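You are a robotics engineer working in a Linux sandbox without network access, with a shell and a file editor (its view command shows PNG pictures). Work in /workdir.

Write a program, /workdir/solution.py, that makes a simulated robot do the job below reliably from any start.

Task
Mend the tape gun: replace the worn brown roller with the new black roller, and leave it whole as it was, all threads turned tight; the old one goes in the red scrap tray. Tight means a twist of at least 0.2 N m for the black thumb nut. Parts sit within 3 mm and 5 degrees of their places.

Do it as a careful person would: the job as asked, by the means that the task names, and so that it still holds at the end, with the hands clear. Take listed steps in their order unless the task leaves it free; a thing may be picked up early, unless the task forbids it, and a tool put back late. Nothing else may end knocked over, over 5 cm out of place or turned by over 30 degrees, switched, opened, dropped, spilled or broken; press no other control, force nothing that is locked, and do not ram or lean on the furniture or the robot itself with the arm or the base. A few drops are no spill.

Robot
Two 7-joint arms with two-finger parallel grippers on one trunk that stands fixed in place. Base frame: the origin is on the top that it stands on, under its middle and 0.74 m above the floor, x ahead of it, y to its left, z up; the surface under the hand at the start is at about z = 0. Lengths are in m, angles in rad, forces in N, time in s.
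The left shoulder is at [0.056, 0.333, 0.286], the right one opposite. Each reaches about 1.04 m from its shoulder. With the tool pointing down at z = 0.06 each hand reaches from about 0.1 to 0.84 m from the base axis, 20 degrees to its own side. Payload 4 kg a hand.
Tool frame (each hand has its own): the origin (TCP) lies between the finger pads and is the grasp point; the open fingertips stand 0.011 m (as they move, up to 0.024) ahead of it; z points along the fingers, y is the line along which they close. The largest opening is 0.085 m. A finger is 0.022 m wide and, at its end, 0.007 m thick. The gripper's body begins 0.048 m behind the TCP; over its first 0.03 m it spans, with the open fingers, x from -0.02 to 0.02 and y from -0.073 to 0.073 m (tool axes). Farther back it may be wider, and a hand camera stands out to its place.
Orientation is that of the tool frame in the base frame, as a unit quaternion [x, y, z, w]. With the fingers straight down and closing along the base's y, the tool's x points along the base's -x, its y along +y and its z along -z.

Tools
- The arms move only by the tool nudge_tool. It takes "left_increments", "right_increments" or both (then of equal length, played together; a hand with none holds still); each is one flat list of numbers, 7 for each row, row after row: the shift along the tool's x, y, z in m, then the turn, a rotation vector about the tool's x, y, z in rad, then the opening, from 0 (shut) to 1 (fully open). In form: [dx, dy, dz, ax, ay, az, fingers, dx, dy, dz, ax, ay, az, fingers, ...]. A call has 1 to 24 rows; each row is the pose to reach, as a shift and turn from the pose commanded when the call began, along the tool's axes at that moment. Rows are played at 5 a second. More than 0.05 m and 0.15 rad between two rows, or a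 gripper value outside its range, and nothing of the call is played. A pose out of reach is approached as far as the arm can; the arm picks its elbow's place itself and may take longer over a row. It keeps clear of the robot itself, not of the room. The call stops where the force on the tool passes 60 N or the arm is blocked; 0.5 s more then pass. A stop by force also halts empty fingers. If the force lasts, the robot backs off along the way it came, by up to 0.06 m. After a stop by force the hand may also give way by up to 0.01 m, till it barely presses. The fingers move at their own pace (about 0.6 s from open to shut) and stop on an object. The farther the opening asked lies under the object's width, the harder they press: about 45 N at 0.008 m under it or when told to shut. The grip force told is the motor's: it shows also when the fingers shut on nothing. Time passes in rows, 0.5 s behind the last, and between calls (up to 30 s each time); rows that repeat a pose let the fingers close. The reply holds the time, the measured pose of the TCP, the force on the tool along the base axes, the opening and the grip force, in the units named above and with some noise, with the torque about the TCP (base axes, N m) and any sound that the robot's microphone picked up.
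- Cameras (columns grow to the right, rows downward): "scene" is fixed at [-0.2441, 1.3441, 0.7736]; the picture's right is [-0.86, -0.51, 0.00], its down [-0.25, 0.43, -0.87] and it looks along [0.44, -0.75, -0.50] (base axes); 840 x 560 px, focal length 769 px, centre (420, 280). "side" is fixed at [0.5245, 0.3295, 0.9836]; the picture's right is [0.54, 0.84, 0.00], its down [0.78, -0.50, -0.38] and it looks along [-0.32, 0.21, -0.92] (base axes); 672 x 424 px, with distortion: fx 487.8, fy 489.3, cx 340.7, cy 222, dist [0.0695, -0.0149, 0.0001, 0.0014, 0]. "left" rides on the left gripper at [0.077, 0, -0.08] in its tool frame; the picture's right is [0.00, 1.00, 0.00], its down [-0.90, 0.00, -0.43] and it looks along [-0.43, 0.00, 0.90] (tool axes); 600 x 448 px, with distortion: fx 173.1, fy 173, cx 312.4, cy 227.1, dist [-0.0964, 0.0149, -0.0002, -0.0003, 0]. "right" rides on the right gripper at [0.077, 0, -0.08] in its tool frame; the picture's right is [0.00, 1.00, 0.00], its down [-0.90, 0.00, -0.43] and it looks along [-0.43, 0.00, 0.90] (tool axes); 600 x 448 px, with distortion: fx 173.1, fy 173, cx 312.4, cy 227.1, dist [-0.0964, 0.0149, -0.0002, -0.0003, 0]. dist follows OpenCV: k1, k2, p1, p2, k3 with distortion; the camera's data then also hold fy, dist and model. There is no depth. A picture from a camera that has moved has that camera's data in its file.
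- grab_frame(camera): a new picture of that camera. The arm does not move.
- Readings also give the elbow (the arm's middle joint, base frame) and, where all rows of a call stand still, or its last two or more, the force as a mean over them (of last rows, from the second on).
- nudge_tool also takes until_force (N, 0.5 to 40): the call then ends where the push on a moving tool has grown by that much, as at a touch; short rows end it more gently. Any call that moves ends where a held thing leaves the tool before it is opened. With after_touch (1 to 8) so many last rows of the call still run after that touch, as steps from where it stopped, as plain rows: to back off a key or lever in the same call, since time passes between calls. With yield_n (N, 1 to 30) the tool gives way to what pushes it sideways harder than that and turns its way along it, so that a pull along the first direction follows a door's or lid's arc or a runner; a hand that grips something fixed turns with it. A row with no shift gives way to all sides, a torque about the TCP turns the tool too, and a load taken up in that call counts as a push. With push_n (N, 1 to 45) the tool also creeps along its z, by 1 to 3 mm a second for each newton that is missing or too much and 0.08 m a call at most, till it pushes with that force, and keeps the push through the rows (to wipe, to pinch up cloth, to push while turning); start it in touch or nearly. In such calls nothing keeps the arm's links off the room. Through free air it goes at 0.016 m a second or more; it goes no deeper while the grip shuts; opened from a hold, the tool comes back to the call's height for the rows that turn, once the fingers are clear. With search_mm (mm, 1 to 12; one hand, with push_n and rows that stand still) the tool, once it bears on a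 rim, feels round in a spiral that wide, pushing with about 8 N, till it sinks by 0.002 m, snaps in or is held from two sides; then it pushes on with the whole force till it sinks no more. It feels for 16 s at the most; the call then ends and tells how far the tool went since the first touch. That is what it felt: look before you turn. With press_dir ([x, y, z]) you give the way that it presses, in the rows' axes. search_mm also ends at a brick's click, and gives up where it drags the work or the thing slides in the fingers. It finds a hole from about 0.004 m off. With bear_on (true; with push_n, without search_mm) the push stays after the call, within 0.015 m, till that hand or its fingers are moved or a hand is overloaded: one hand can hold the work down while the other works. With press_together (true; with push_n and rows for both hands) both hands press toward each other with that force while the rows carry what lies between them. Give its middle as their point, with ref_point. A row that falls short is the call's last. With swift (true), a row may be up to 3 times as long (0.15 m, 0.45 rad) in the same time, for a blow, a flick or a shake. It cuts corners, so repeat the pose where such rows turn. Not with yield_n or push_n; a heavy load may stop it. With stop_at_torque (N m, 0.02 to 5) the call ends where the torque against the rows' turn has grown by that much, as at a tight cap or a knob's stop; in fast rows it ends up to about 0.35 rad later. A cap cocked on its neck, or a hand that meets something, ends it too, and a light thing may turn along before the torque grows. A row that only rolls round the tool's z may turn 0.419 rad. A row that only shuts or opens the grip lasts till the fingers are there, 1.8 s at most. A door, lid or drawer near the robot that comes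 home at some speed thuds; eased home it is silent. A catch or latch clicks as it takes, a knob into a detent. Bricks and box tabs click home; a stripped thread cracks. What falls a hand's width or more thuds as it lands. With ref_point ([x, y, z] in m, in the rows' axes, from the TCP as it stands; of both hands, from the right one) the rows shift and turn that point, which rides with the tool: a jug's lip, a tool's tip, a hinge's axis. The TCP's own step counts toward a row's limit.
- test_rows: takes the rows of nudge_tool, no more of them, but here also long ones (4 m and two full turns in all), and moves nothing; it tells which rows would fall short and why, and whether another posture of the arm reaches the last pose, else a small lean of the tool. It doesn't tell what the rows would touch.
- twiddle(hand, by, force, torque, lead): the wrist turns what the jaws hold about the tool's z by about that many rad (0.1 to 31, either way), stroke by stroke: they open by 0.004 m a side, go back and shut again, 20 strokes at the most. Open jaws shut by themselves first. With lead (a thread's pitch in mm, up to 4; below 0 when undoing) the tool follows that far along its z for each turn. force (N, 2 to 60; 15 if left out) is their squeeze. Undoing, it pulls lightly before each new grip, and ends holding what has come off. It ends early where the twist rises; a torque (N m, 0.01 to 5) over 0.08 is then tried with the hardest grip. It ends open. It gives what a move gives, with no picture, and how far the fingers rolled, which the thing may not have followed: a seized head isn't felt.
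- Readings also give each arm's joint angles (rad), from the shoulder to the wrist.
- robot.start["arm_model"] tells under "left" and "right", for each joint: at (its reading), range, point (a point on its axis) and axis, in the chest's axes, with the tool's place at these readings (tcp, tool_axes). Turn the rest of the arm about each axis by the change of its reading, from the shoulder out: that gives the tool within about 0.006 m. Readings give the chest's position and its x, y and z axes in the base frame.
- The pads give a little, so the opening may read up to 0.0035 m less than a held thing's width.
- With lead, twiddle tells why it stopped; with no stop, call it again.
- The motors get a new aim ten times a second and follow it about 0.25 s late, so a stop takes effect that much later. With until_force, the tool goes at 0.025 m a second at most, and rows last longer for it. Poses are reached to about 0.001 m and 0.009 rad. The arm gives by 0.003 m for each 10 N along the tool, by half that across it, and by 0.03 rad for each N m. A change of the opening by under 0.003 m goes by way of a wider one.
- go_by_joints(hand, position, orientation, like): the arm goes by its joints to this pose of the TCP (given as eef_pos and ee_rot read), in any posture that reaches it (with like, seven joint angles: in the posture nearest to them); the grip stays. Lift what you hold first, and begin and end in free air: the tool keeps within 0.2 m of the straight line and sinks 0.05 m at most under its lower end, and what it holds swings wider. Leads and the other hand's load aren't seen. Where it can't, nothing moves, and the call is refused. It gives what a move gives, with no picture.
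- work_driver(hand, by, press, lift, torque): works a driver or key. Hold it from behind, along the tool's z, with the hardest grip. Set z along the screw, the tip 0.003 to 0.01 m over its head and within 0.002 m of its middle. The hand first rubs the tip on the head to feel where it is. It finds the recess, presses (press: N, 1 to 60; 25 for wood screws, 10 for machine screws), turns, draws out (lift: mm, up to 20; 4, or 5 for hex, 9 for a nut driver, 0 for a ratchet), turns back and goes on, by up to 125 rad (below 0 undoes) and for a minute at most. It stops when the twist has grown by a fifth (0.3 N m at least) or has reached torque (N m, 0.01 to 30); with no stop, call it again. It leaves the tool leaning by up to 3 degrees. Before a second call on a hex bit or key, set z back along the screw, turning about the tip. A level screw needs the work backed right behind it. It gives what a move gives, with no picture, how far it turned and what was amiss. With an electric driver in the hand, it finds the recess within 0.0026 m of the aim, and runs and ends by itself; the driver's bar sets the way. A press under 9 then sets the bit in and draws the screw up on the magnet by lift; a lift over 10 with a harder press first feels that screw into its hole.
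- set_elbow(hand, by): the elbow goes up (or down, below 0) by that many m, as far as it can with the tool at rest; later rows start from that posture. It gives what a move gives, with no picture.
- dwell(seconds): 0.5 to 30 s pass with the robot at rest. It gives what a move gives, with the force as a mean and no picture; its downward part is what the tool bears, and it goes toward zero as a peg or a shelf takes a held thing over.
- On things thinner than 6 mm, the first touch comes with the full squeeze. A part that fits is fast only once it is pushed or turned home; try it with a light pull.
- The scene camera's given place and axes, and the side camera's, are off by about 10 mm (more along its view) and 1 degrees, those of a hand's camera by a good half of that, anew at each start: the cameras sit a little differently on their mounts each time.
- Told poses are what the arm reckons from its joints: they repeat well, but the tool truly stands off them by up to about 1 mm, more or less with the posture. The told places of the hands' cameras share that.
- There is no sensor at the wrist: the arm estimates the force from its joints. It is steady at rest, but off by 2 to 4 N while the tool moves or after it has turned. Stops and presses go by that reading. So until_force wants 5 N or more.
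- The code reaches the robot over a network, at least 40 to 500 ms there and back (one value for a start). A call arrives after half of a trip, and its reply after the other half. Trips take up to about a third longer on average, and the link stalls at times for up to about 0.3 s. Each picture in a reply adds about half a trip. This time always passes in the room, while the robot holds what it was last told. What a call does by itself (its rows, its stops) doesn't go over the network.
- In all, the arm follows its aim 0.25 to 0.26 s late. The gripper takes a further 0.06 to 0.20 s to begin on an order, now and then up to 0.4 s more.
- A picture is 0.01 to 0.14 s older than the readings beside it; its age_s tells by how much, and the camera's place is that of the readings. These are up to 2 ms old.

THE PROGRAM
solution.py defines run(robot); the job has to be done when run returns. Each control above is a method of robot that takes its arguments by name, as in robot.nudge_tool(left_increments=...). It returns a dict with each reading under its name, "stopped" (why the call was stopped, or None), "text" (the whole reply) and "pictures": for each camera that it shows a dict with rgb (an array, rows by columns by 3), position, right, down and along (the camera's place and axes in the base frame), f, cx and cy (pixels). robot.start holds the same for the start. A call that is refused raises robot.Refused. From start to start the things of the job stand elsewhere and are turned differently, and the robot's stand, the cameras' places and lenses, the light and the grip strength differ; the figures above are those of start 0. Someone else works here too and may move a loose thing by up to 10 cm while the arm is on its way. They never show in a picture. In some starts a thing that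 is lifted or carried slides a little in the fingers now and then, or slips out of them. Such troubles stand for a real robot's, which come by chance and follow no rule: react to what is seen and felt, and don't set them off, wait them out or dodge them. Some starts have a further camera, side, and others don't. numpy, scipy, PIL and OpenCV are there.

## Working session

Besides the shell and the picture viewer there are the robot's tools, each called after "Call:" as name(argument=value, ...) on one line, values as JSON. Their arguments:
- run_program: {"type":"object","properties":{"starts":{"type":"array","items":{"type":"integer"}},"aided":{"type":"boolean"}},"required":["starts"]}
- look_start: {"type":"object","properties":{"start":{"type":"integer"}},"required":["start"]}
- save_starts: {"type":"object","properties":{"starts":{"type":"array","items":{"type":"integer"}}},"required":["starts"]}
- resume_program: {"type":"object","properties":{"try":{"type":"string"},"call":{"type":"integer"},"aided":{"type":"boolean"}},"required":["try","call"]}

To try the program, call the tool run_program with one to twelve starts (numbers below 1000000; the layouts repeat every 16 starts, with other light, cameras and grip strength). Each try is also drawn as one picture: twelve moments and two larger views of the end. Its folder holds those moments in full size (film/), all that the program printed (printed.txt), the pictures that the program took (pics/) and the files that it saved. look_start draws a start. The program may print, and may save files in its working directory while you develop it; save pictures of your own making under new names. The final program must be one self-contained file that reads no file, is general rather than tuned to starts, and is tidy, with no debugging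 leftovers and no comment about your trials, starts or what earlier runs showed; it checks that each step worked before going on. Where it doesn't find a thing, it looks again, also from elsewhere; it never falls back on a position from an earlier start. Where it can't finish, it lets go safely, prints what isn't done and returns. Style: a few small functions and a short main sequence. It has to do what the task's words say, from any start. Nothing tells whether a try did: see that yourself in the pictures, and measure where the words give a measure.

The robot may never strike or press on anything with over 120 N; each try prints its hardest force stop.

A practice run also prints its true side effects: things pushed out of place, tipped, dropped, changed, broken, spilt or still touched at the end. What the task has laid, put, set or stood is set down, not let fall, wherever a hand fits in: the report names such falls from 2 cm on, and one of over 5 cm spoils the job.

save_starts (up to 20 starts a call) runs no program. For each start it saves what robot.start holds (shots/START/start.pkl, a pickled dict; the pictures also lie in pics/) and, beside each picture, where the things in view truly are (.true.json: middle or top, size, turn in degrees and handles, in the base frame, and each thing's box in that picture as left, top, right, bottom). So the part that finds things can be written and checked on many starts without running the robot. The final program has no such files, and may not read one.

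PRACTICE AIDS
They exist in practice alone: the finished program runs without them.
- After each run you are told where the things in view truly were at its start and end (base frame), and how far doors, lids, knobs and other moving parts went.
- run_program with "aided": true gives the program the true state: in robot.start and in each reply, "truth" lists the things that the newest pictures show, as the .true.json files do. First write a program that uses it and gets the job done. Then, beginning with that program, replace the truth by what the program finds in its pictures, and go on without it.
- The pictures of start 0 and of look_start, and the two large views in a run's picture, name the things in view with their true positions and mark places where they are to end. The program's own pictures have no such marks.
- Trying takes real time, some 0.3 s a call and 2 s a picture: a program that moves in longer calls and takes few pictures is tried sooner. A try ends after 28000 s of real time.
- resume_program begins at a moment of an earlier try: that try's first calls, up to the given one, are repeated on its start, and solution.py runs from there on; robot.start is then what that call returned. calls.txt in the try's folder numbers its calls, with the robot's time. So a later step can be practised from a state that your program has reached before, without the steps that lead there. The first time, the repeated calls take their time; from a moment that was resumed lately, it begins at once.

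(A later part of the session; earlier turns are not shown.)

```bash
cd /workdir && ls -la . dev src runs && cat src/a_geometry.py
```

```text
.:
total 48
drwxr-xr-x  9 agent agent 4096 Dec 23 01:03 .
drwxr-xr-x 22 root  root  4096 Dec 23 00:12 ..
drwxr-xr-x  2 agent agent 4096 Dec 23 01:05 dev
drwxr-xr-x  2 agent agent 4096 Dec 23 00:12 pics
drwxr-xr-x 22 agent agent 4096 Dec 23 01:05 runs
drwxr-xr-x 18 agent agent 4096 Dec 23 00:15 shots
-rw-r--r--  1 agent agent 5246 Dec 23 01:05 solution.py
drwxr-xr-x  2 agent agent 4096 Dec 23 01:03 src
drwxr-xr-x  3 agent agent 4096 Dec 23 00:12 start0
drwxr-xr-x  2 agent agent 4096 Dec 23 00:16 v

dev:
total 80
drwxr-xr-x 2 agent agent 4096 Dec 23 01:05 .
drwxr-xr-x 9 agent agent 4096 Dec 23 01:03 ..
-rw-r--r-- 1 agent agent 1009 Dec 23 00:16 e1.py
-rw-r--r-- 1 agent agent  711 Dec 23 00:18 e2.py
-rw-r--r-- 1 agent agent  951 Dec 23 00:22 e3.py
-rw-r--r-- 1 agent agent  568 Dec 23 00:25 e4.py
-rw-r--r-- 1 agent agent 1982 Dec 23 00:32 e5.py
-rw-r--r-- 1 agent agent 2324 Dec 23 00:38 e6.py
-rw-r--r-- 1 agent agent 2207 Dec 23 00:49 e7.py
-rw-r--r-- 1 agent agent 2005 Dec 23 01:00 e8.py
-rw-r--r-- 1 agent agent 1945 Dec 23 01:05 e9.py
-rw-r--r-- 1 agent agent 3180 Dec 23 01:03 fitgeo.py
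-rw-r--r-- 1 agent agent 3545 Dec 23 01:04 fitgeo2.py
-rw-r--r-- 1 agent agent 1018 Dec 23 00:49 geo.py
-rw-r--r-- 1 agent agent  512 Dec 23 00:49 gunposes.npy
-rw-r--r-- 1 agent agent 3301 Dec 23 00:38 lib0.py
-rw-r--r-- 1 agent agent  683 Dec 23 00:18 mont.py
-rw-r--r-- 1 agent agent 1571 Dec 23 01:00 r1.py
-rw-r--r-- 1 agent agent 1424 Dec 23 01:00 util.py
-rw-r--r-- 1 agent agent 3331 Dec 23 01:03 vis0.py

runs:
total 88
drwxr-xr-x 22 agent agent 4096 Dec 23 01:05 .
drwxr-xr-x  9 agent agent 4096 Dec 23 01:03 ..
drwxr-xr-x  4 agent agent 4096 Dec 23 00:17 002_start1
drwxr-xr-x  4 agent agent 4096 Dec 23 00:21 003_start1
drwxr-xr-x  4 agent agent 4096 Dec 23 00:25 004_start1
drwxr-xr-x  4 agent agent 4096 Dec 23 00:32 005_start1
drwxr-xr-x  4 agent agent 4096 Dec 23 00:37 006_start1
drwxr-xr-x  4 agent agent 4096 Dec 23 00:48 007_start11
drwxr-xr-x  4 agent agent 4096 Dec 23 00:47 007_start13
drwxr-xr-x  4 agent agent 4096 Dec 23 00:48 007_start15
drwxr-xr-x  4 agent agent 4096 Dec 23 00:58 008_start11
drwxr-xr-x  4 agent agent 4096 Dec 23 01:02 009_start0
drwxr-xr-x  4 agent agent 4096 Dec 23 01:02 009_start1
drwxr-xr-x  4 agent agent 4096 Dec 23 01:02 009_start12
drwxr-xr-x  4 agent agent 4096 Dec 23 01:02 009_start2
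drwxr-xr-x  4 agent agent 4096 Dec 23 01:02 009_start4
drwxr-xr-x  4 agent agent 4096 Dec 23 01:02 009_start5
drwxr-xr-x  4 agent agent 4096 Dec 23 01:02 009_start8
drwxr-xr-x  4 agent agent 4096 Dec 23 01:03 009_start9
drwxr-xr-x  4 agent agent 4096 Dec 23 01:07 010_start11
drwxr-xr-x  4 agent agent 4096 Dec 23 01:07 010_start13
drwxr-xr-x  4 agent agent 4096 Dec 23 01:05 010_start4

src:
total 12
drwxr-xr-x 2 agent agent 4096 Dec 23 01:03 .
drwxr-xr-x 9 agent agent 4096 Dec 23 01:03 ..
-rw-r--r-- 1 agent agent 3195 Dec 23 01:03 a_geometry.py
import itertools

import cv2
import numpy as np
from scipy import ndimage
from scipy.optimize import least_squares
from scipy.spatial.transform import Rotation

MM, DEG = 0.001, np.pi / 180


# ---------------------------------------------------------------- poses (4 x 4 matrices)

def pose(x=0.0, y=0.0, z=0.0, rx=0.0, ry=0.0, rz=0.0):
    T = np.eye(4)
    T[:3, 3] = x, y, z
    T[:3, :3] = cv2.Rodrigues(np.array([rx, ry, rz], float))[0]
    return T


def parts_of(T):
    """The shift and the rotation vector of a pose."""
    return np.r_[T[:3, 3], Rotation.from_matrix(T[:3, :3]).as_rotvec()]


def apply(T, points):
    return np.asarray(points) @ T[:3, :3].T + T[:3, 3]


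def yaw_of(T):
    return np.arctan2(-T[0, 1], T[1, 1])


def wrap(angle):
    return (angle + np.pi) % (2 * np.pi) - np.pi


inv, norm = np.linalg.inv, np.linalg.norm


# ---------------------------------------------------------------- shapes

class Prism:
    """A convex prism of one colour: an anticlockwise outline between two heights, in mm."""

    def __init__(self, outline, low, high, colour=None):
        xy = np.array(outline, float) * MM
        n = len(xy)
        i, j = np.arange(n), (np.arange(n) + 1) % n
        out = (xy[j] - xy) @ [[0, -1], [1, 0]]
        out /= norm(out, axis=1)[:, None]
        self.colour = colour
        self.corners = np.r_[np.c_[xy, [low * MM] * n], np.c_[xy, [high * MM] * n]]
        self.normals = np.r_[np.c_[out, np.zeros(n)], [[0, 0, -1], [0, 0, 1]]]
        self.offsets = np.r_[(out * xy).sum(1), -low * MM, high * MM]
        # Each edge: its two corners, then the faces to its left and right.
        self.edges = np.r_[np.c_[i, j, i, [n] * n], np.c_[i + n, j + n, [n + 1] * n, i],
                           np.c_[j, j + n, i, j]]

    def silhouette(self, eye):
        """Points along the outline as seen from eye, and the outward directions there."""
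        facing = self.normals @ eye > self.offsets
        edges = self.edges[facing[self.edges[:, 2]] != facing[self.edges[:, 3]]]
        a, b = self.corners[edges[:, 0]], self.corners[edges[:, 1]]
        out = np.cross(b - a, eye - a) * np.where(facing[edges[:, 2]], 1, -1)[:, None]
        counts = np.ceil(norm(b - a, axis=1) / (2.5 * MM)).astype(int)
        k = np.repeat(np.arange(len(edges)), counts)
        along = np.concatenate([(np.arange(c) + 0.5) / c for c in counts])[:, None]
        return a[k] + (b - a)[k] * along, (out / norm(out, axis=1)[:, None])[k]

    def crossing(self, eye, points, margin=0.0):
        """Where each ray from eye through a point enters (the point is at 1); inf if it misses."""
        room = self.offsets + margin * (self.normals[:, 2] == 0) - self.normals @ eye
        rate = (points - eye) @ self.normals.T + 1e-12
        enter = np.where(rate < 0, room / rate, 0).max(1)
        leave = np.where(rate > 0, room / rate, np.inf).min(1)
        return np.where(enter < leave, enter, np.inf)


def disc(x, y, radius, sides=24):
    angles = np.arange(sides) * 2 * np.pi / sides
    return np.c_[np.cos(angles), np.sin(angles)] * radius / np.cos(np.pi / sides) + [x, y]


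def box(x0, x1, y0, y1):
    return [(x0, y0), (x1, y0), (x1, y1), (x0, y1)]
```

```bash
cd /workdir && cat dev/lib0.py dev/vis0.py dev/util.py dev/mont.py
```

```text
import numpy as np, pickle, time
from scipy.spatial.transform import Rotation as Rot

def down(yaw=0.0):
    return Rot.from_euler('z', yaw).as_matrix() @ np.diag([-1.0, 1.0, -1.0])

T0=time.time()
LOG=open('log.txt','w')
def log(*a):
    print(*a, file=LOG, flush=True)
class Arm:
    def __init__(s, robot, side):
        s.robot, s.side = robot, side
        s.r = robot.start
        s.grip = min(1.0, s.width / 0.085) if s.r[side+'_gripper_force'] < 3 else 0.0
        s.sync()
    def sync(s): s.cp, s.cR = s.pos, s.R
    pos = property(lambda s: np.array(s.r[s.side + '_eef_pos']))
    R = property(lambda s: Rot.from_quat(s.r[s.side + '_ee_rot']).as_matrix())
    width = property(lambda s: s.r[s.side + '_width'])
    force = property(lambda s: np.array(s.r[s.side + '_contact_force']))
    def show(s, tag=''):
        r = s.r; h = s.side
        extra=[l[:150] for l in r['text'].split('\n') if not l.startswith(('left','right','chest','t:'))]
        log(tag, 't', r['t'], 'rt', round(time.time()-T0), 'p', r[h+'_eef_pos'], 'e', np.round((s.pos-s.cp)*1000,1), np.round(np.degrees(Rot.from_matrix(s.R@s.cR.T).as_rotvec()),1), 'yaw', round(np.degrees(np.arctan2(-s.R[1,0], -s.R[0,0])),1), 'F', r[h+'_contact_force'], 'Tz', r[h+'_wrist_torque'][2], 'w', r[h+'_width'], 'g', r[h+'_gripper_force'], 'j7', r[h+'_joint angles'][6], extra or '')
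    def rows(s, rows, **kw):
        s.r = s.robot.nudge_tool(**{s.side + '_increments': [float(v) for row in rows for v in row]}, **kw)
        if s.r['stopped'] or 'push_n' in kw or 'yield_n' in kw: s.sync()
        else:
            s.cp = s.cp + s.cR @ np.array(rows[-1][:3]); s.cR = s.cR @ Rot.from_rotvec(rows[-1][3:6]).as_matrix()
        if np.linalg.norm(s.pos-s.cp)>0.004:
            s.show('SHORT'); log(s.r['text']); s.sync(); raise RuntimeError('short')
        s.grip = rows[-1][6]
        return s.r
    def move(s, pos=None, R=None, w=None, step=0.04, hold=0, **kw):
        if w is not None: s.grip = w/0.085
        pos = s.cp if pos is None else np.array(pos, float)
        R = s.cR if R is None else R
        while True:
            d = s.cR.T @ (pos - s.cp); a = Rot.from_matrix(s.cR.T @ R).as_rotvec()
            n = max(1, int(np.ceil(max(np.linalg.norm(d) / step, np.linalg.norm(a) / 0.14))))
            rows = [[*(d * k / n), *(a * k / n), s.grip] for k in list(range(1, n + 1)) + [n]*hold][:24]
            s.rows(rows, **kw)
            if n <= 24 or s.r['stopped']: return s.r
    def fingers(s, w):
        return s.rows([[0]*6 + [float(np.clip(w / 0.085, 0, 1))]])
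    def still(s, n=3, **kw):
        return s.rows([[0]*6 + [s.grip]]*n, **kw)

def truth(r, name):
    return [t for t in r.get('truth', []) if t['name'] == name and 'centre' in t]
def ptruth(r, *names):
    log('    ', '; '.join(f"{t['name'].split()[-1] if 'roller' not in t['name'] else t['name'].split()[0]} {t['centre']} {t['yaw']} {t['tilt']}" for t in r.get('truth', []) if 'centre' in t and any(n in t['name'] for n in names or ('orange','nut','guard','roller'))))

def gunframe(r):
    n=[np.array(t['centre']) for t in truth(r,'black thumb nut')]
    n.sort(key=lambda p:p[1]); d=n[1]-n[0]
    yaw=np.arctan2(-d[0],d[1]); o=(n[0]+n[1])/2; o[2]=0
    Rz=Rot.from_euler('z',yaw).as_matrix()
    return (lambda *p: o+Rz@np.array(p,float)), yaw
CONTRAST = {'orange': (1, -1, 0), 'blue': (-0.5, -0.5, 1), 'black': (-0.5, -0.5, 0), 'white': (0.3, 0.3, 0.4), 'red': (1,-1,0)}

class View:
    def __init__(self, picture, mount=np.eye(4), blinds=()):
        self.picture, self.blinds = picture, list(blinds)
        self.rgb = cv2.GaussianBlur(picture['rgb'].astype(np.float32), (0, 0), 0.6)
        self.told = np.eye(4)
        self.told[:3] = np.transpose([picture[k] for k in ('right', 'down', 'along', 'position')])
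        self.pose = self.told @ mount

    def pixels(self, points):
        p = self.picture
        k1, k2, p1, p2, k3 = p.get('dist', np.zeros(5))
        c = apply(inv(self.pose), points)
        x, y = np.moveaxis(c[..., :2] / np.maximum(c[..., 2:], 1e-3), -1, 0)
        r = x * x + y * y
        gain = 1 + r * (k1 + r * (k2 + r * k3))
        u = x * gain + 2 * p1 * x * y + p2 * (r + 2 * x * x)
        v = y * gain + 2 * p2 * x * y + p1 * (r + 2 * y * y)
        return np.stack([p['f'] * u + p['cx'], p.get('fy', p['f']) * v + p['cy']], -1)

def sample(image, uv):
    uv = np.clip(uv, -9, 9999).astype(np.float32)
    return cv2.remap(image, uv[..., 0], uv[..., 1], cv2.INTER_CUBIC, borderMode=cv2.BORDER_REPLICATE)

def visible_outline(view, shape, T, around=()):
    eye = view.pose[:3, 3]
    found = []
    for k,prism in enumerate(shape):
        if prism.colour not in CONTRAST: continue
        points, out = prism.silhouette(apply(inv(T), eye))
        keep = np.ones(len(points), bool)
        for others, U in [(shape, T), *around, *view.blinds]:
            e, p = apply(inv(U), eye), apply(inv(U) @ T, points)
            for other in others:
                if other is prism and U is T: continue
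                t = other.crossing(e, p, 1.5*MM)
                keep &= t > (1e9 if other.colour == prism.colour and not getattr(prism,'decal',0) else 0.995)
        found.append((points[keep], out[keep], np.tile(CONTRAST[prism.colour], (keep.sum(), 1)), np.full(keep.sum(),k)))
    return [np.concatenate(c) for c in zip(*found)]

def match_edges(view, shape, T, reach, around=()):
    points, out, contrast, k = visible_outline(view, shape, T, around)
    uv = view.pixels(apply(T, points))
    normal = view.pixels(apply(T, points + out * 0.1 * MM)) - uv
    tang = view.pixels(apply(T, points + np.cross(out, points-apply(inv(T),view.pose[:3,3])) * 1 * MM)) - uv
    n2 = tang @ [[0,-1],[1,0]]; normal = n2*np.sign((n2*normal).sum(1))[:,None]
    normal /= norm(normal, axis=1)[:, None]
    steps = np.arange(-reach - 1, reach + 1.01, 0.125)
    level = (sample(view.rgb, uv[:, None] + normal[:, None] * steps[:, None]) * contrast[:, None]).sum(2)
    fall = level[:, :-16] - level[:, 16:]
    best = fall.argmax(1)
    good = (fall.max(1) > 15) & (best > 0) & (best < fall.shape[1] - 1)
    hit = uv + normal * steps[best + 8, None]
    return points[good], normal[good], hit[good], k[good], len(points)

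def hand_blinds(tool, width):
    h = width / MM / 2
    tip = 25 - 13*(h/42.5)**2.5
    fingers = [Prism(box(-12, 12, s0, s1), z0, z1) for a, b, z0, z1 in ((h-0.5, h+9, -16, tip), (h+4, h+24, -20, tip-18)) for s0, s1 in ((a, b), (-b, -a))]
    return [(fingers + [Prism(box(-22, 22, -75, 75), -70, tip-38)], tool)]
CAM = np.eye(4); CAM[:3] = np.transpose([[0,1,0],[-0.9020,0,-0.4317],[-0.4317,0,0.9020],[0.0774,0,-0.0797]])
import json, numpy as np, cv2
from PIL import Image
def load(path):
    d=json.load(open(path.replace('.png','.json')))
    d={k:(np.array(v) if isinstance(v,list) else v) for k,v in d.items()}
    d['rgb']=np.array(Image.open(path).convert('RGB')); return d
def proj(p,P,T=None):
    R=np.stack([p['right'],p['down'],p['along']],1); t=p['position']
    if T is not None: R,t=R@T[:3,:3],t+R@T[:3,3]
    c=(P-t)@R; x=c[...,0]/c[...,2]; y=c[...,1]/c[...,2]
    k1,k2,p1,p2,k3=p.get('dist',np.zeros(5)); r=x*x+y*y; f=1+r*(k1+r*(k2+r*k3))
    return np.stack([p['f']*(x*f+2*p1*x*y+p2*(r+2*x*x))+p['cx'],p.get('fy',p['f'])*(y*f+p1*(r+2*y*y)+2*p2*x*y)+p['cy']],-1)
def rect(p,o,yaw,z,xr,yr,s=4,T=None):
    X,Y=np.meshgrid(np.arange(xr[0]*s,xr[1]*s)/s/1000,np.arange(yr[1]*s,yr[0]*s,-1)/s/1000)
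    c,sn=np.cos(yaw),np.sin(yaw)
    P=np.stack([o[0]+c*X-sn*Y,o[1]+sn*X+c*Y,0*X+z],-1)
    uv=(proj(p,P,T)).astype(np.float32)
    im=cv2.remap(p['rgb'],uv[...,0],uv[...,1],cv2.INTER_CUBIC); ov=im.copy()
    for x in range(-300,300,10):
        cv2.line(ov,((x-xr[0])*s,0),((x-xr[0])*s,9999),(255,255,255) if x%50 else (0,255,255),1)
        cv2.line(ov,(0,(yr[1]-x)*s),(9999,(yr[1]-x)*s),(255,255,255) if x%50 else (0,255,255),1)
    im=cv2.addWeighted(im,0.7,ov,0.3,0)
    for x in range(-300,300,50):
        cv2.putText(im,str(x),((x-xr[0])*s,12),0,0.4,(0,0,0)); cv2.putText(im,str(x),(0,(yr[1]-x)*s),0,0.4,(0,0,0))
    return im
import sys
from PIL import Image, ImageDraw
# usage: mont.py out cols scale crop(l,t,r,b or -) files...
out, cols, sc, crop = sys.argv[1], int(sys.argv[2]), float(sys.argv[3]), sys.argv[4]
ims=[]
for f in sys.argv[5:]:
    im=Image.open(f).convert('RGB')
    if crop!='-': im=im.crop(tuple(int(v) for v in crop.split(',')))
    im=im.resize((int(im.width*sc),int(im.height*sc)),Image.LANCZOS)
    ImageDraw.Draw(im).text((2,2),'/'.join(f.split('/')[-3::2]),fill=(255,255,0))
    ims.append(im)
w=max(i.width for i in ims); h=max(i.height for i in ims)
M=Image.new('RGB',(w*cols,h*((len(ims)+cols-1)//cols)))
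for k,i in enumerate(ims): M.paste(i,((k%cols)*w,(k//cols)*h))
M.save(out)
```

```bash
cd /workdir && cat dev/fitgeo2.py dev/e8.py dev/e9.py
```

```text
import sys; sys.path.insert(0,'dev')
from fitgeo import *
P=dict(x0=-48,y0=17.5,y0b=-17.5,x1=-14,y1=57,x1b=-14,y1b=-58,x2=100,y2=74,x2b=98,y2b=-50,x3=160,y3=42,y3b=-17,hx=100,hy=13,hr=36.5,hz=52,nr=13,cm=0.,cut=4.,cx=0.,cy=0.,nz=72.,cz=59., pz=4.)
def cutc(o,c):
    o=np.array(o,float); out=[]
    for i in range(len(o)):
        for j in (i-1,(i+1)%len(o)):
            d=o[j]-o[i]; out.append(o[i]+d/norm(d)*c)
    return out
def shapes(p,bare=False):
    g=type('o',(),p)
    hub=Prism(disc(g.hx,g.hy,g.hr,48),g.hz-0.1,g.hz,'orange'); hub.decal=1
    gun=[Prism(cutc([(g.x0,g.y0),(g.x0,g.y0b),(g.x1b,g.y1b),(g.x2b,g.y2b),(g.x3,g.y3b),(g.x3,g.y3),(g.x2,g.y2),(g.x1,g.y1)],g.cut),0,g.pz,'orange'),
      Prism(disc(g.hx,g.hy,53.5),4,g.hz-0.2,'tan'),hub,
      Prism([(42,-50),(54,-132),(87,-127),(75,-45)],0,34,'dark')]
    if bare: return gun+[Prism(disc(0,y,5),4,71,'x') for y in (-42,42)]+[Prism(disc(-26,-2,14),4,50,'x')]
    cover=[Prism(np.array(box(-40-g.cm,18+g.cm,-56-g.cm,56+g.cm))+[g.cx,g.cy],55,g.cz,'orange'),Prism(box(-4,4,-20,20),59,71,'x')]
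    nuts=[Prism(disc(0,y,g.nr),59,g.nz,'black') for y in (-42,42)]
    guard=[Prism(disc(0,y,8.5),4,55,'x') for y in (-42,42)]+[Prism([(-41,61),(-6,45),(-5,47),(-40,64)],4,55,'x'),Prism(disc(-26,-2,14),4,50,'x')]
    return gun+cover+nuts+guard
keys=list(P)
for it in range(6):
    sh=shapes(P); d=[shapes({**P,k:P[k]+0.1}) for k in keys]
    H=np.zeros((len(keys),)*2); b=np.zeros(len(keys)); allr={}
    for s in S:
        calib(s,sh,(12,6,3) if it==0 else (2,))
        Js=[];rs=[];Ks=[]
        for v in s['views']:
            p,n,h,k,_=match_edges(v,sh,s['T'],3 if it<2 else 1.5)
            A=np.zeros(len(p),int);B=A.copy();F=np.zeros(len(p))
            for kk in set(k):
                m=k==kk; e=sh[kk].edges; a_,b_=sh[kk].corners[e[:,0]],sh[kk].corners[e[:,1]]
                t=np.clip(((p[m][:,None]-a_)*(b_-a_)).sum(2)/((b_-a_)**2).sum(1),0,1); j=norm(a_+(b_-a_)*t[...,None]-p[m][:,None],axis=2).argmin(1)
                A[m],B[m],F[m]=e[j,0],e[j,1],t[np.arange(len(j)),j]
            def pts(shape):
                o=np.zeros_like(p)
                for kk in set(k):
                    m=k==kk; c=shape[kk].corners; o[m]=c[A[m]]+(c[B[m]]-c[A[m]])*F[m,None]
                return o
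            f=lambda q,T=s['T']:((v.pixels(apply(T,q))-h)*n).sum(1)
            r=f(p); Js.append(np.stack([(f(pts(x))-r)/0.1 for x in d],1)); rs.append(r); K=[]
            for kk in set(k): allr.setdefault(int(kk),[]).extend(r[k==kk])
            for i in range(9):
                x=np.zeros(9); x[i]=1e-4; v.pose=v.told@pose(*(s['m']+x[:6])); K.append((f(p,s['T']@pose(x[6],x[7],rz=x[8]))-r)/1e-4)
            v.pose=v.told@pose(*s['m']); Ks.append(np.stack(K,1))
        J,r,K=np.vstack(Js),np.concatenate(rs),np.vstack(Ks); w=1/np.sqrt(1+(r/(1 if it<2 else 0.4))**2); J,r,K=J*w[:,None],r*w,K*w[:,None]
        J=J-K@np.linalg.lstsq(K,J,rcond=None)[0]; H+=J.T@J; b-=J.T@r
    dx=np.linalg.solve(H+np.diag([1e6 if k in('cz','pz') else 0.1 for k in keys]),b)
    for k,x in zip(keys,dx): P[k]+=x
print({k:round(float(v),2) for k,v in P.items()}); print({k:(len(v),np.median(np.abs(v)).round(2)) for k,v in allr.items()})
sh=shapes(P)
for s in S:
    f=calib(s,sh,(2,)); print(s['i'],(s['m']*[1e3,1e3,1e3,57,57,57]).round(2),(parts_of(inv(s['T0'])@s['T'])*[1e3,1e3,1e3,57,57,57]).round(2)[[0,1,5]],np.median(abs(f)).round(2),len(f))
Image.fromarray(np.vstack([np.hstack([draw(S[a]['views'][b],sh,S[a]['T']) for a,b in r]) for r in (((0,3),(2,4)),((4,6),(7,7)))])).save('v/a.png')
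def joints(robot,A,p,yaw):
    sg=1 if A.side=='right' else -1
    base=np.array([0.06,-0.33*sg]); d=p[:2]-base; phi=np.arctan2(d[1],d[0])
    j7=(sg*(np.pi-phi+yaw)+np.pi)%(2*np.pi)-np.pi
    try:
        A.r=robot.go_by_joints(hand=A.side,position=list(map(float,p)),orientation=list(map(float,Rot.from_matrix(down(yaw)).as_quat())),like=[float(sg*phi),0.5,0,1.4,0,1.2,float(j7)])
    except robot.Refused as e: log('REFUSED',e)
    A.sync(); A.show('joints'); log(A.r[A.side+'_joint angles'],A.r[A.side+'_elbow'])
def test(robot,A,tag,poses):
    rows=[]
    for p,R in poses: rows+=[*(A.cR.T@(p-A.cp)),*Rot.from_matrix(A.cR.T@R).as_rotvec(),0.4]
    log('TEST',tag,robot.test_rows(**{A.side+'_increments':list(map(float,rows))})['text'])
def run(robot):
    G,yaw=gunframe(robot.start)
    o=G(0,0,0)
    side='left' if o[1]>0.4 or yaw<-0.5 else 'right'
    A=Arm(robot,side); B=Arm(robot,'left' if side=='right' else 'right')
    sg=1 if B.side=='left' else -1
    B.move([*B.pos[:2],0.38])
    a=yaw+sg*np.radians(75)
    joints(robot,B,np.array([0.06+0.45*np.cos(a),0.33*sg+0.45*np.sin(a),0.38]),a-sg*np.pi/2*0+(-np.pi/2))
    A.r=B.r; A.move([*A.pos[:2],0.38])
    joints(robot,A,G(0.04,-0.05,0.28),yaw-np.pi/2)
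    pic=lambda:robot.grab_frame(camera=side)
    pic()
    for p,y in (((0.02,-0.04,0.16),-90),((0,0,0.11),-90),((0,-0.04,0.11),-42),((0.0,0.0,0.11),-138),((0.0,0,0.11),-180),((0.08,0,0.12),-180),((0.1,-0.03,0.12),-120),((0,0,0.13),-90)):
        try: A.move(G(*p),down(yaw+np.radians(y)),w=0.036)
        except RuntimeError: pass
        A.show(); log(A.r[A.side+'_joint angles'],A.r[A.side+'_elbow']); pic()
    D=lambda y:down(yaw+np.radians(y))
    for y in (0.042,-0.042):
        test(robot,A,'nut%+.2f'%y,[(G(0,y,0.11),D(-90)),(G(0,y,0.084),D(-90)),(G(0,y,0.084),D(-138)),(G(0,y,0.084),D(-42))])
    test(robot,A,'guard',[(G(-0.015,0,0.15),D(-179)),(G(-0.015,0,0.065),D(-179))])
    test(robot,A,'roller',[(G(-0.026,0,0.15),D(-90)),(G(-0.026,0,0.053),D(-90))])
    ptruth(A.r)
def run(robot):
    G,yaw=gunframe(robot.start); o=G(0,0,0)
    var={0.106:0,-0.076:1,0.123:2}[min((0.106,-0.076,0.123),key=lambda v:abs(v-o[1]))]
    A=Arm(robot,'right'); B=Arm(robot,'left')
    if var==1: B.move([0.45,0.35,0.38]); A.r=B.r
    def st(tag):
        r=A.r; n=sorted(truth(r,'black thumb nut'),key=lambda t:t['centre'][1])
        extra=[l[:110] for l in r['text'].split('\n') if not l.startswith(('left','right_','right joints','chest','t:'))]
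        log(tag,r['t'],'z',A.pos[2],'yaw',round(np.degrees(np.arctan2(-A.R[1,0], -A.R[0,0])),1),'F',A.force,'Tz',r['right_wrist_torque'][2],'w',A.width,r['right_gripper_force'],'gun',truth(r,'orange tape gun')[0]['yaw'],'nuts',[t['yaw'] for t in n],extra or '')
    def roll(deg,n=1,hold=0,**kw):
        A.rows([[0,0,0,0,0,np.radians(deg)*k/n,A.grip] for k in list(range(1,n+1))+[n]*hold],**kw)
    y=-0.042 if var==1 else 0.042
    A.move(G(0,y,0.2),down(yaw-np.radians(112.5)),w=0.034); A.move(G(0,y,0.1)); A.move(G(0,y,0.086),step=0.005,until_force=6); A.still(); st('open')
    A.fingers(0.02); st('grip')
    for k in range(5): roll(-0.5,hold=2); st('undo')
    roll(-40,8); st('undone')
    if var<2:
        roll(36,8,2); st('back')
        for k in range(10): roll(1.2,hold=2); st('tight')
        A.fingers(0.032); A.still(); st('open'); A.fingers(0.0); st('hard')
        A.move(A.cp-[0,0,0.005],step=0.002,hold=2); st('press')
        for k in range(8): roll(0.7,hold=2); st('tight')
        A.fingers(0.032); A.still(); st('open')
    else:
        A.fingers(0.0); st('hard')
        roll(60,24,push_n=15,stop_at_torque=0.35); st('pt'); A.still(); st('rest')
        A.fingers(0.032); A.still(); st('open')
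        A.r=robot.twiddle(hand='right',by=0.2,lead=1.0,torque=0.35); A.sync(); st('twiddle')
        A.fingers(0.0); st('hard')
        roll(20,24,push_n=35); st('max'); A.still(); st('rest')
        A.fingers(0.032); A.still(); st('open')
    A.move(G(0,y,0.15))
```

View /workdir/start0/pics/000_scene.png

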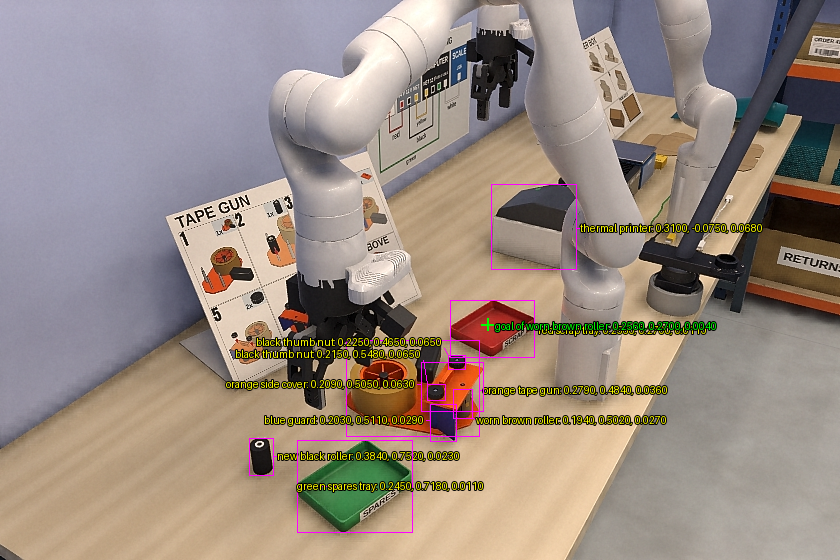

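```bash
cd /workdir && cat dev/fitgeo.py; ls shots/0 shots/0/pics; for i in $(seq 0 15); do echo -n "$i: "; ls shots/$i/pics | grep png | tr '\n' ' '; echo; done; python dev/mont.py v/m.png 4 0.55 - shots/{0,1,2,3,4,5,6,7,8,9,10,11,12,13,14,15}/pics/*scene.png; python dev/mont.py v/m2.png 4 0.75 - shots/{0,1,2,3,4,5,6,7,8,9,10,11,12,13,14,15}/pics/*right.png
```

```text
import sys,glob,pickle; sys.path.insert(0,'dev')
from util import *
exec(open('src/a_geometry.py').read()); exec(open('dev/vis0.py').read())
P=dict(x0=-48,y0=17.5,y0b=-17.5,x1=-14,y1=57,x1b=-14,y1b=-58,x2=100,y2=74,x2b=98,y2b=-50,x3=160,y3=42,y3b=-17,hx=98,hy=12.3,hr=36.5,hz=55,pr=7.5,pz=56,tr=52,nr=13,cm=0.)
def shapes(p):
    g=type('o',(),p)
    hub=Prism(disc(g.hx,g.hy,g.hr,48),g.hz-0.1,g.hz,'orange'); hub.decal=1
    gun=[Prism([(g.x0,g.y0),(g.x0,g.y0b),(g.x1b,g.y1b),(g.x2b,g.y2b),(g.x3,g.y3b),(g.x3,g.y3),(g.x2,g.y2),(g.x1,g.y1)],0,4,'orange'),
      Prism(disc(g.hx,g.hy,g.tr),4,52,'tan'),hub,Prism(disc(g.hx,g.hy,g.pr),g.pz-2,g.pz,'black'),
      Prism([(42,-50),(54,-132),(87,-127),(75,-45)],0,34,'dark')]
    cover=[Prism(box(-40-g.cm,18+g.cm,-56-g.cm,56+g.cm),55,59,'orange'),Prism(box(-4,4,-20,20),59,71,'x')]
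    nuts=[Prism(disc(0,y,g.nr),59,72,'black') for y in (-42,42)]
    guard=[Prism(disc(0,y,8.5),4,55,'x') for y in (-42,42)]+[Prism([(-41,61),(-6,45),(-5,47),(-40,64)],4,55,'x'),Prism(disc(-26,-2,14),4,50,'x')]
    return gun+cover+nuts+guard
GP=np.load('dev/gunposes.npy')
S=[]
for d in sorted(glob.glob('runs/009_*')):
    i=int(d.split('start')[1]); views=[]
    for f in sorted(glob.glob(d+'/pics/*.png')):
        if '/000_' in f: continue
        v=View(load(f)); v.blinds=hand_blinds(v.told@inv(CAM),0.036 if views else 0.085); views.append(v)
    S.append(dict(i=i,views=views,T=pose(GP[i,0],GP[i,1],rz=GP[i,2]),T0=pose(GP[i,0],GP[i,1],rz=GP[i,2]),m=np.zeros(6)))
def calib(s,shape,reaches):
    for reach in reaches:
        M=[match_edges(v,shape,s['T'],reach) for v in s['views']]
        def res(x):
            out=[]; T=s['T']@pose(x[6],x[7],rz=x[8])
            for v,(p,n,h,k,_) in zip(s['views'],M):
                v.pose=v.told@pose(*x[:6]); out.append(((v.pixels(apply(T,p))-h)*n).sum(1))
            return np.concatenate(out)
        r=least_squares(res,np.r_[s['m'],0,0,0],loss='cauchy',f_scale=max(0.3,reach/6),x_scale=0.005); res(r.x)
        s['m']=r.x[:6]; s['T']=s['T']@pose(r.x[6],r.x[7],rz=r.x[8])
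    return r.fun
def draw(v,shape,T,sc=3,crop=(170,90,470,330),around=(),reach=2):
    im=cv2.resize(v.picture['rgb'],None,fx=sc,fy=sc,interpolation=cv2.INTER_CUBIC)
    p=visible_outline(v,shape,T,around)[0]
    for u in v.pixels(apply(T,p)): cv2.circle(im,tuple(np.clip((u+0.5)*sc,-9,9999).astype(int)),1,(0,255,0),-1)
    for u in match_edges(v,shape,T,reach,around)[2]: cv2.circle(im,tuple(np.clip((u+0.5)*sc,-9,9999).astype(int)),0,(255,255,255),-1)
    return im[crop[1]*sc:crop[3]*sc,crop[0]*sc:crop[2]*sc]
if __name__=='__main__':
    sh=shapes(P)
    for s in S:
        f=calib(s,sh,(12,8,4,2,2)); print(s['i'],(s['m']*[1e3,1e3,1e3,57,57,57]).round(2),(parts_of(inv(s['T0'])@s['T'])*[1e3,1e3,1e3,57,57,57]).round(2),np.median(abs(f)).round(2),len(f))
    Image.fromarray(np.vstack([np.hstack([draw(S[a]['views'][b],sh,S[a]['T']) for a,b in r]) for r in (((0,2),(2,4)),((4,6),(7,7)))])).save('v/a.png')
    o=[]
    for a,b in ((2,6),(4,7)):
        s=S[a]; o.append(rect(s['views'][b].picture,s['T'][:3,3],yaw_of(s['T']),0.004,(-70,170),(-150,90),T=pose(*s['m'])))
    Image.fromarray(np.hstack(o)).save('v/b.png')
shots/0:
pics
start.pkl

shots/0/pics:
000_left.json
000_left.png
000_left.true.json
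000_right.json
000_right.png
000_right.true.json
000_scene.json
000_scene.png
000_scene.true.json
000_side.json
000_side.png
000_side.true.json
0: 000_left.png 000_right.png 000_scene.png 000_side.png 
1: 000_left.png 000_right.png 000_scene.png 000_side.png 
2: 000_left.png 000_right.png 000_scene.png 000_side.png 
3: 000_left.png 000_right.png 000_scene.png 000_side.png 
4: 000_left.png 000_right.png 000_scene.png 000_side.png 
5: 000_left.png 000_right.png 000_scene.png 000_side.png 
6: 000_left.png 000_right.png 000_scene.png 000_side.png 
7: 000_left.png 000_right.png 000_scene.png 000_side.png 
8: 000_left.png 000_right.png 000_scene.png 000_side.png 
9: 000_left.png 000_right.png 000_scene.png 000_side.png 
10: 000_left.png 000_right.png 000_scene.png 000_side.png 
11: 000_left.png 000_right.png 000_scene.png 000_side.png 
12: 000_left.png 000_right.png 000_scene.png 000_side.png 
13: 000_left.png 000_right.png 000_scene.png 000_side.png 
14: 000_left.png 000_right.png 000_scene.png 000_side.png 
15: 000_left.png 000_right.png 000_scene.png 000_side.png 
```

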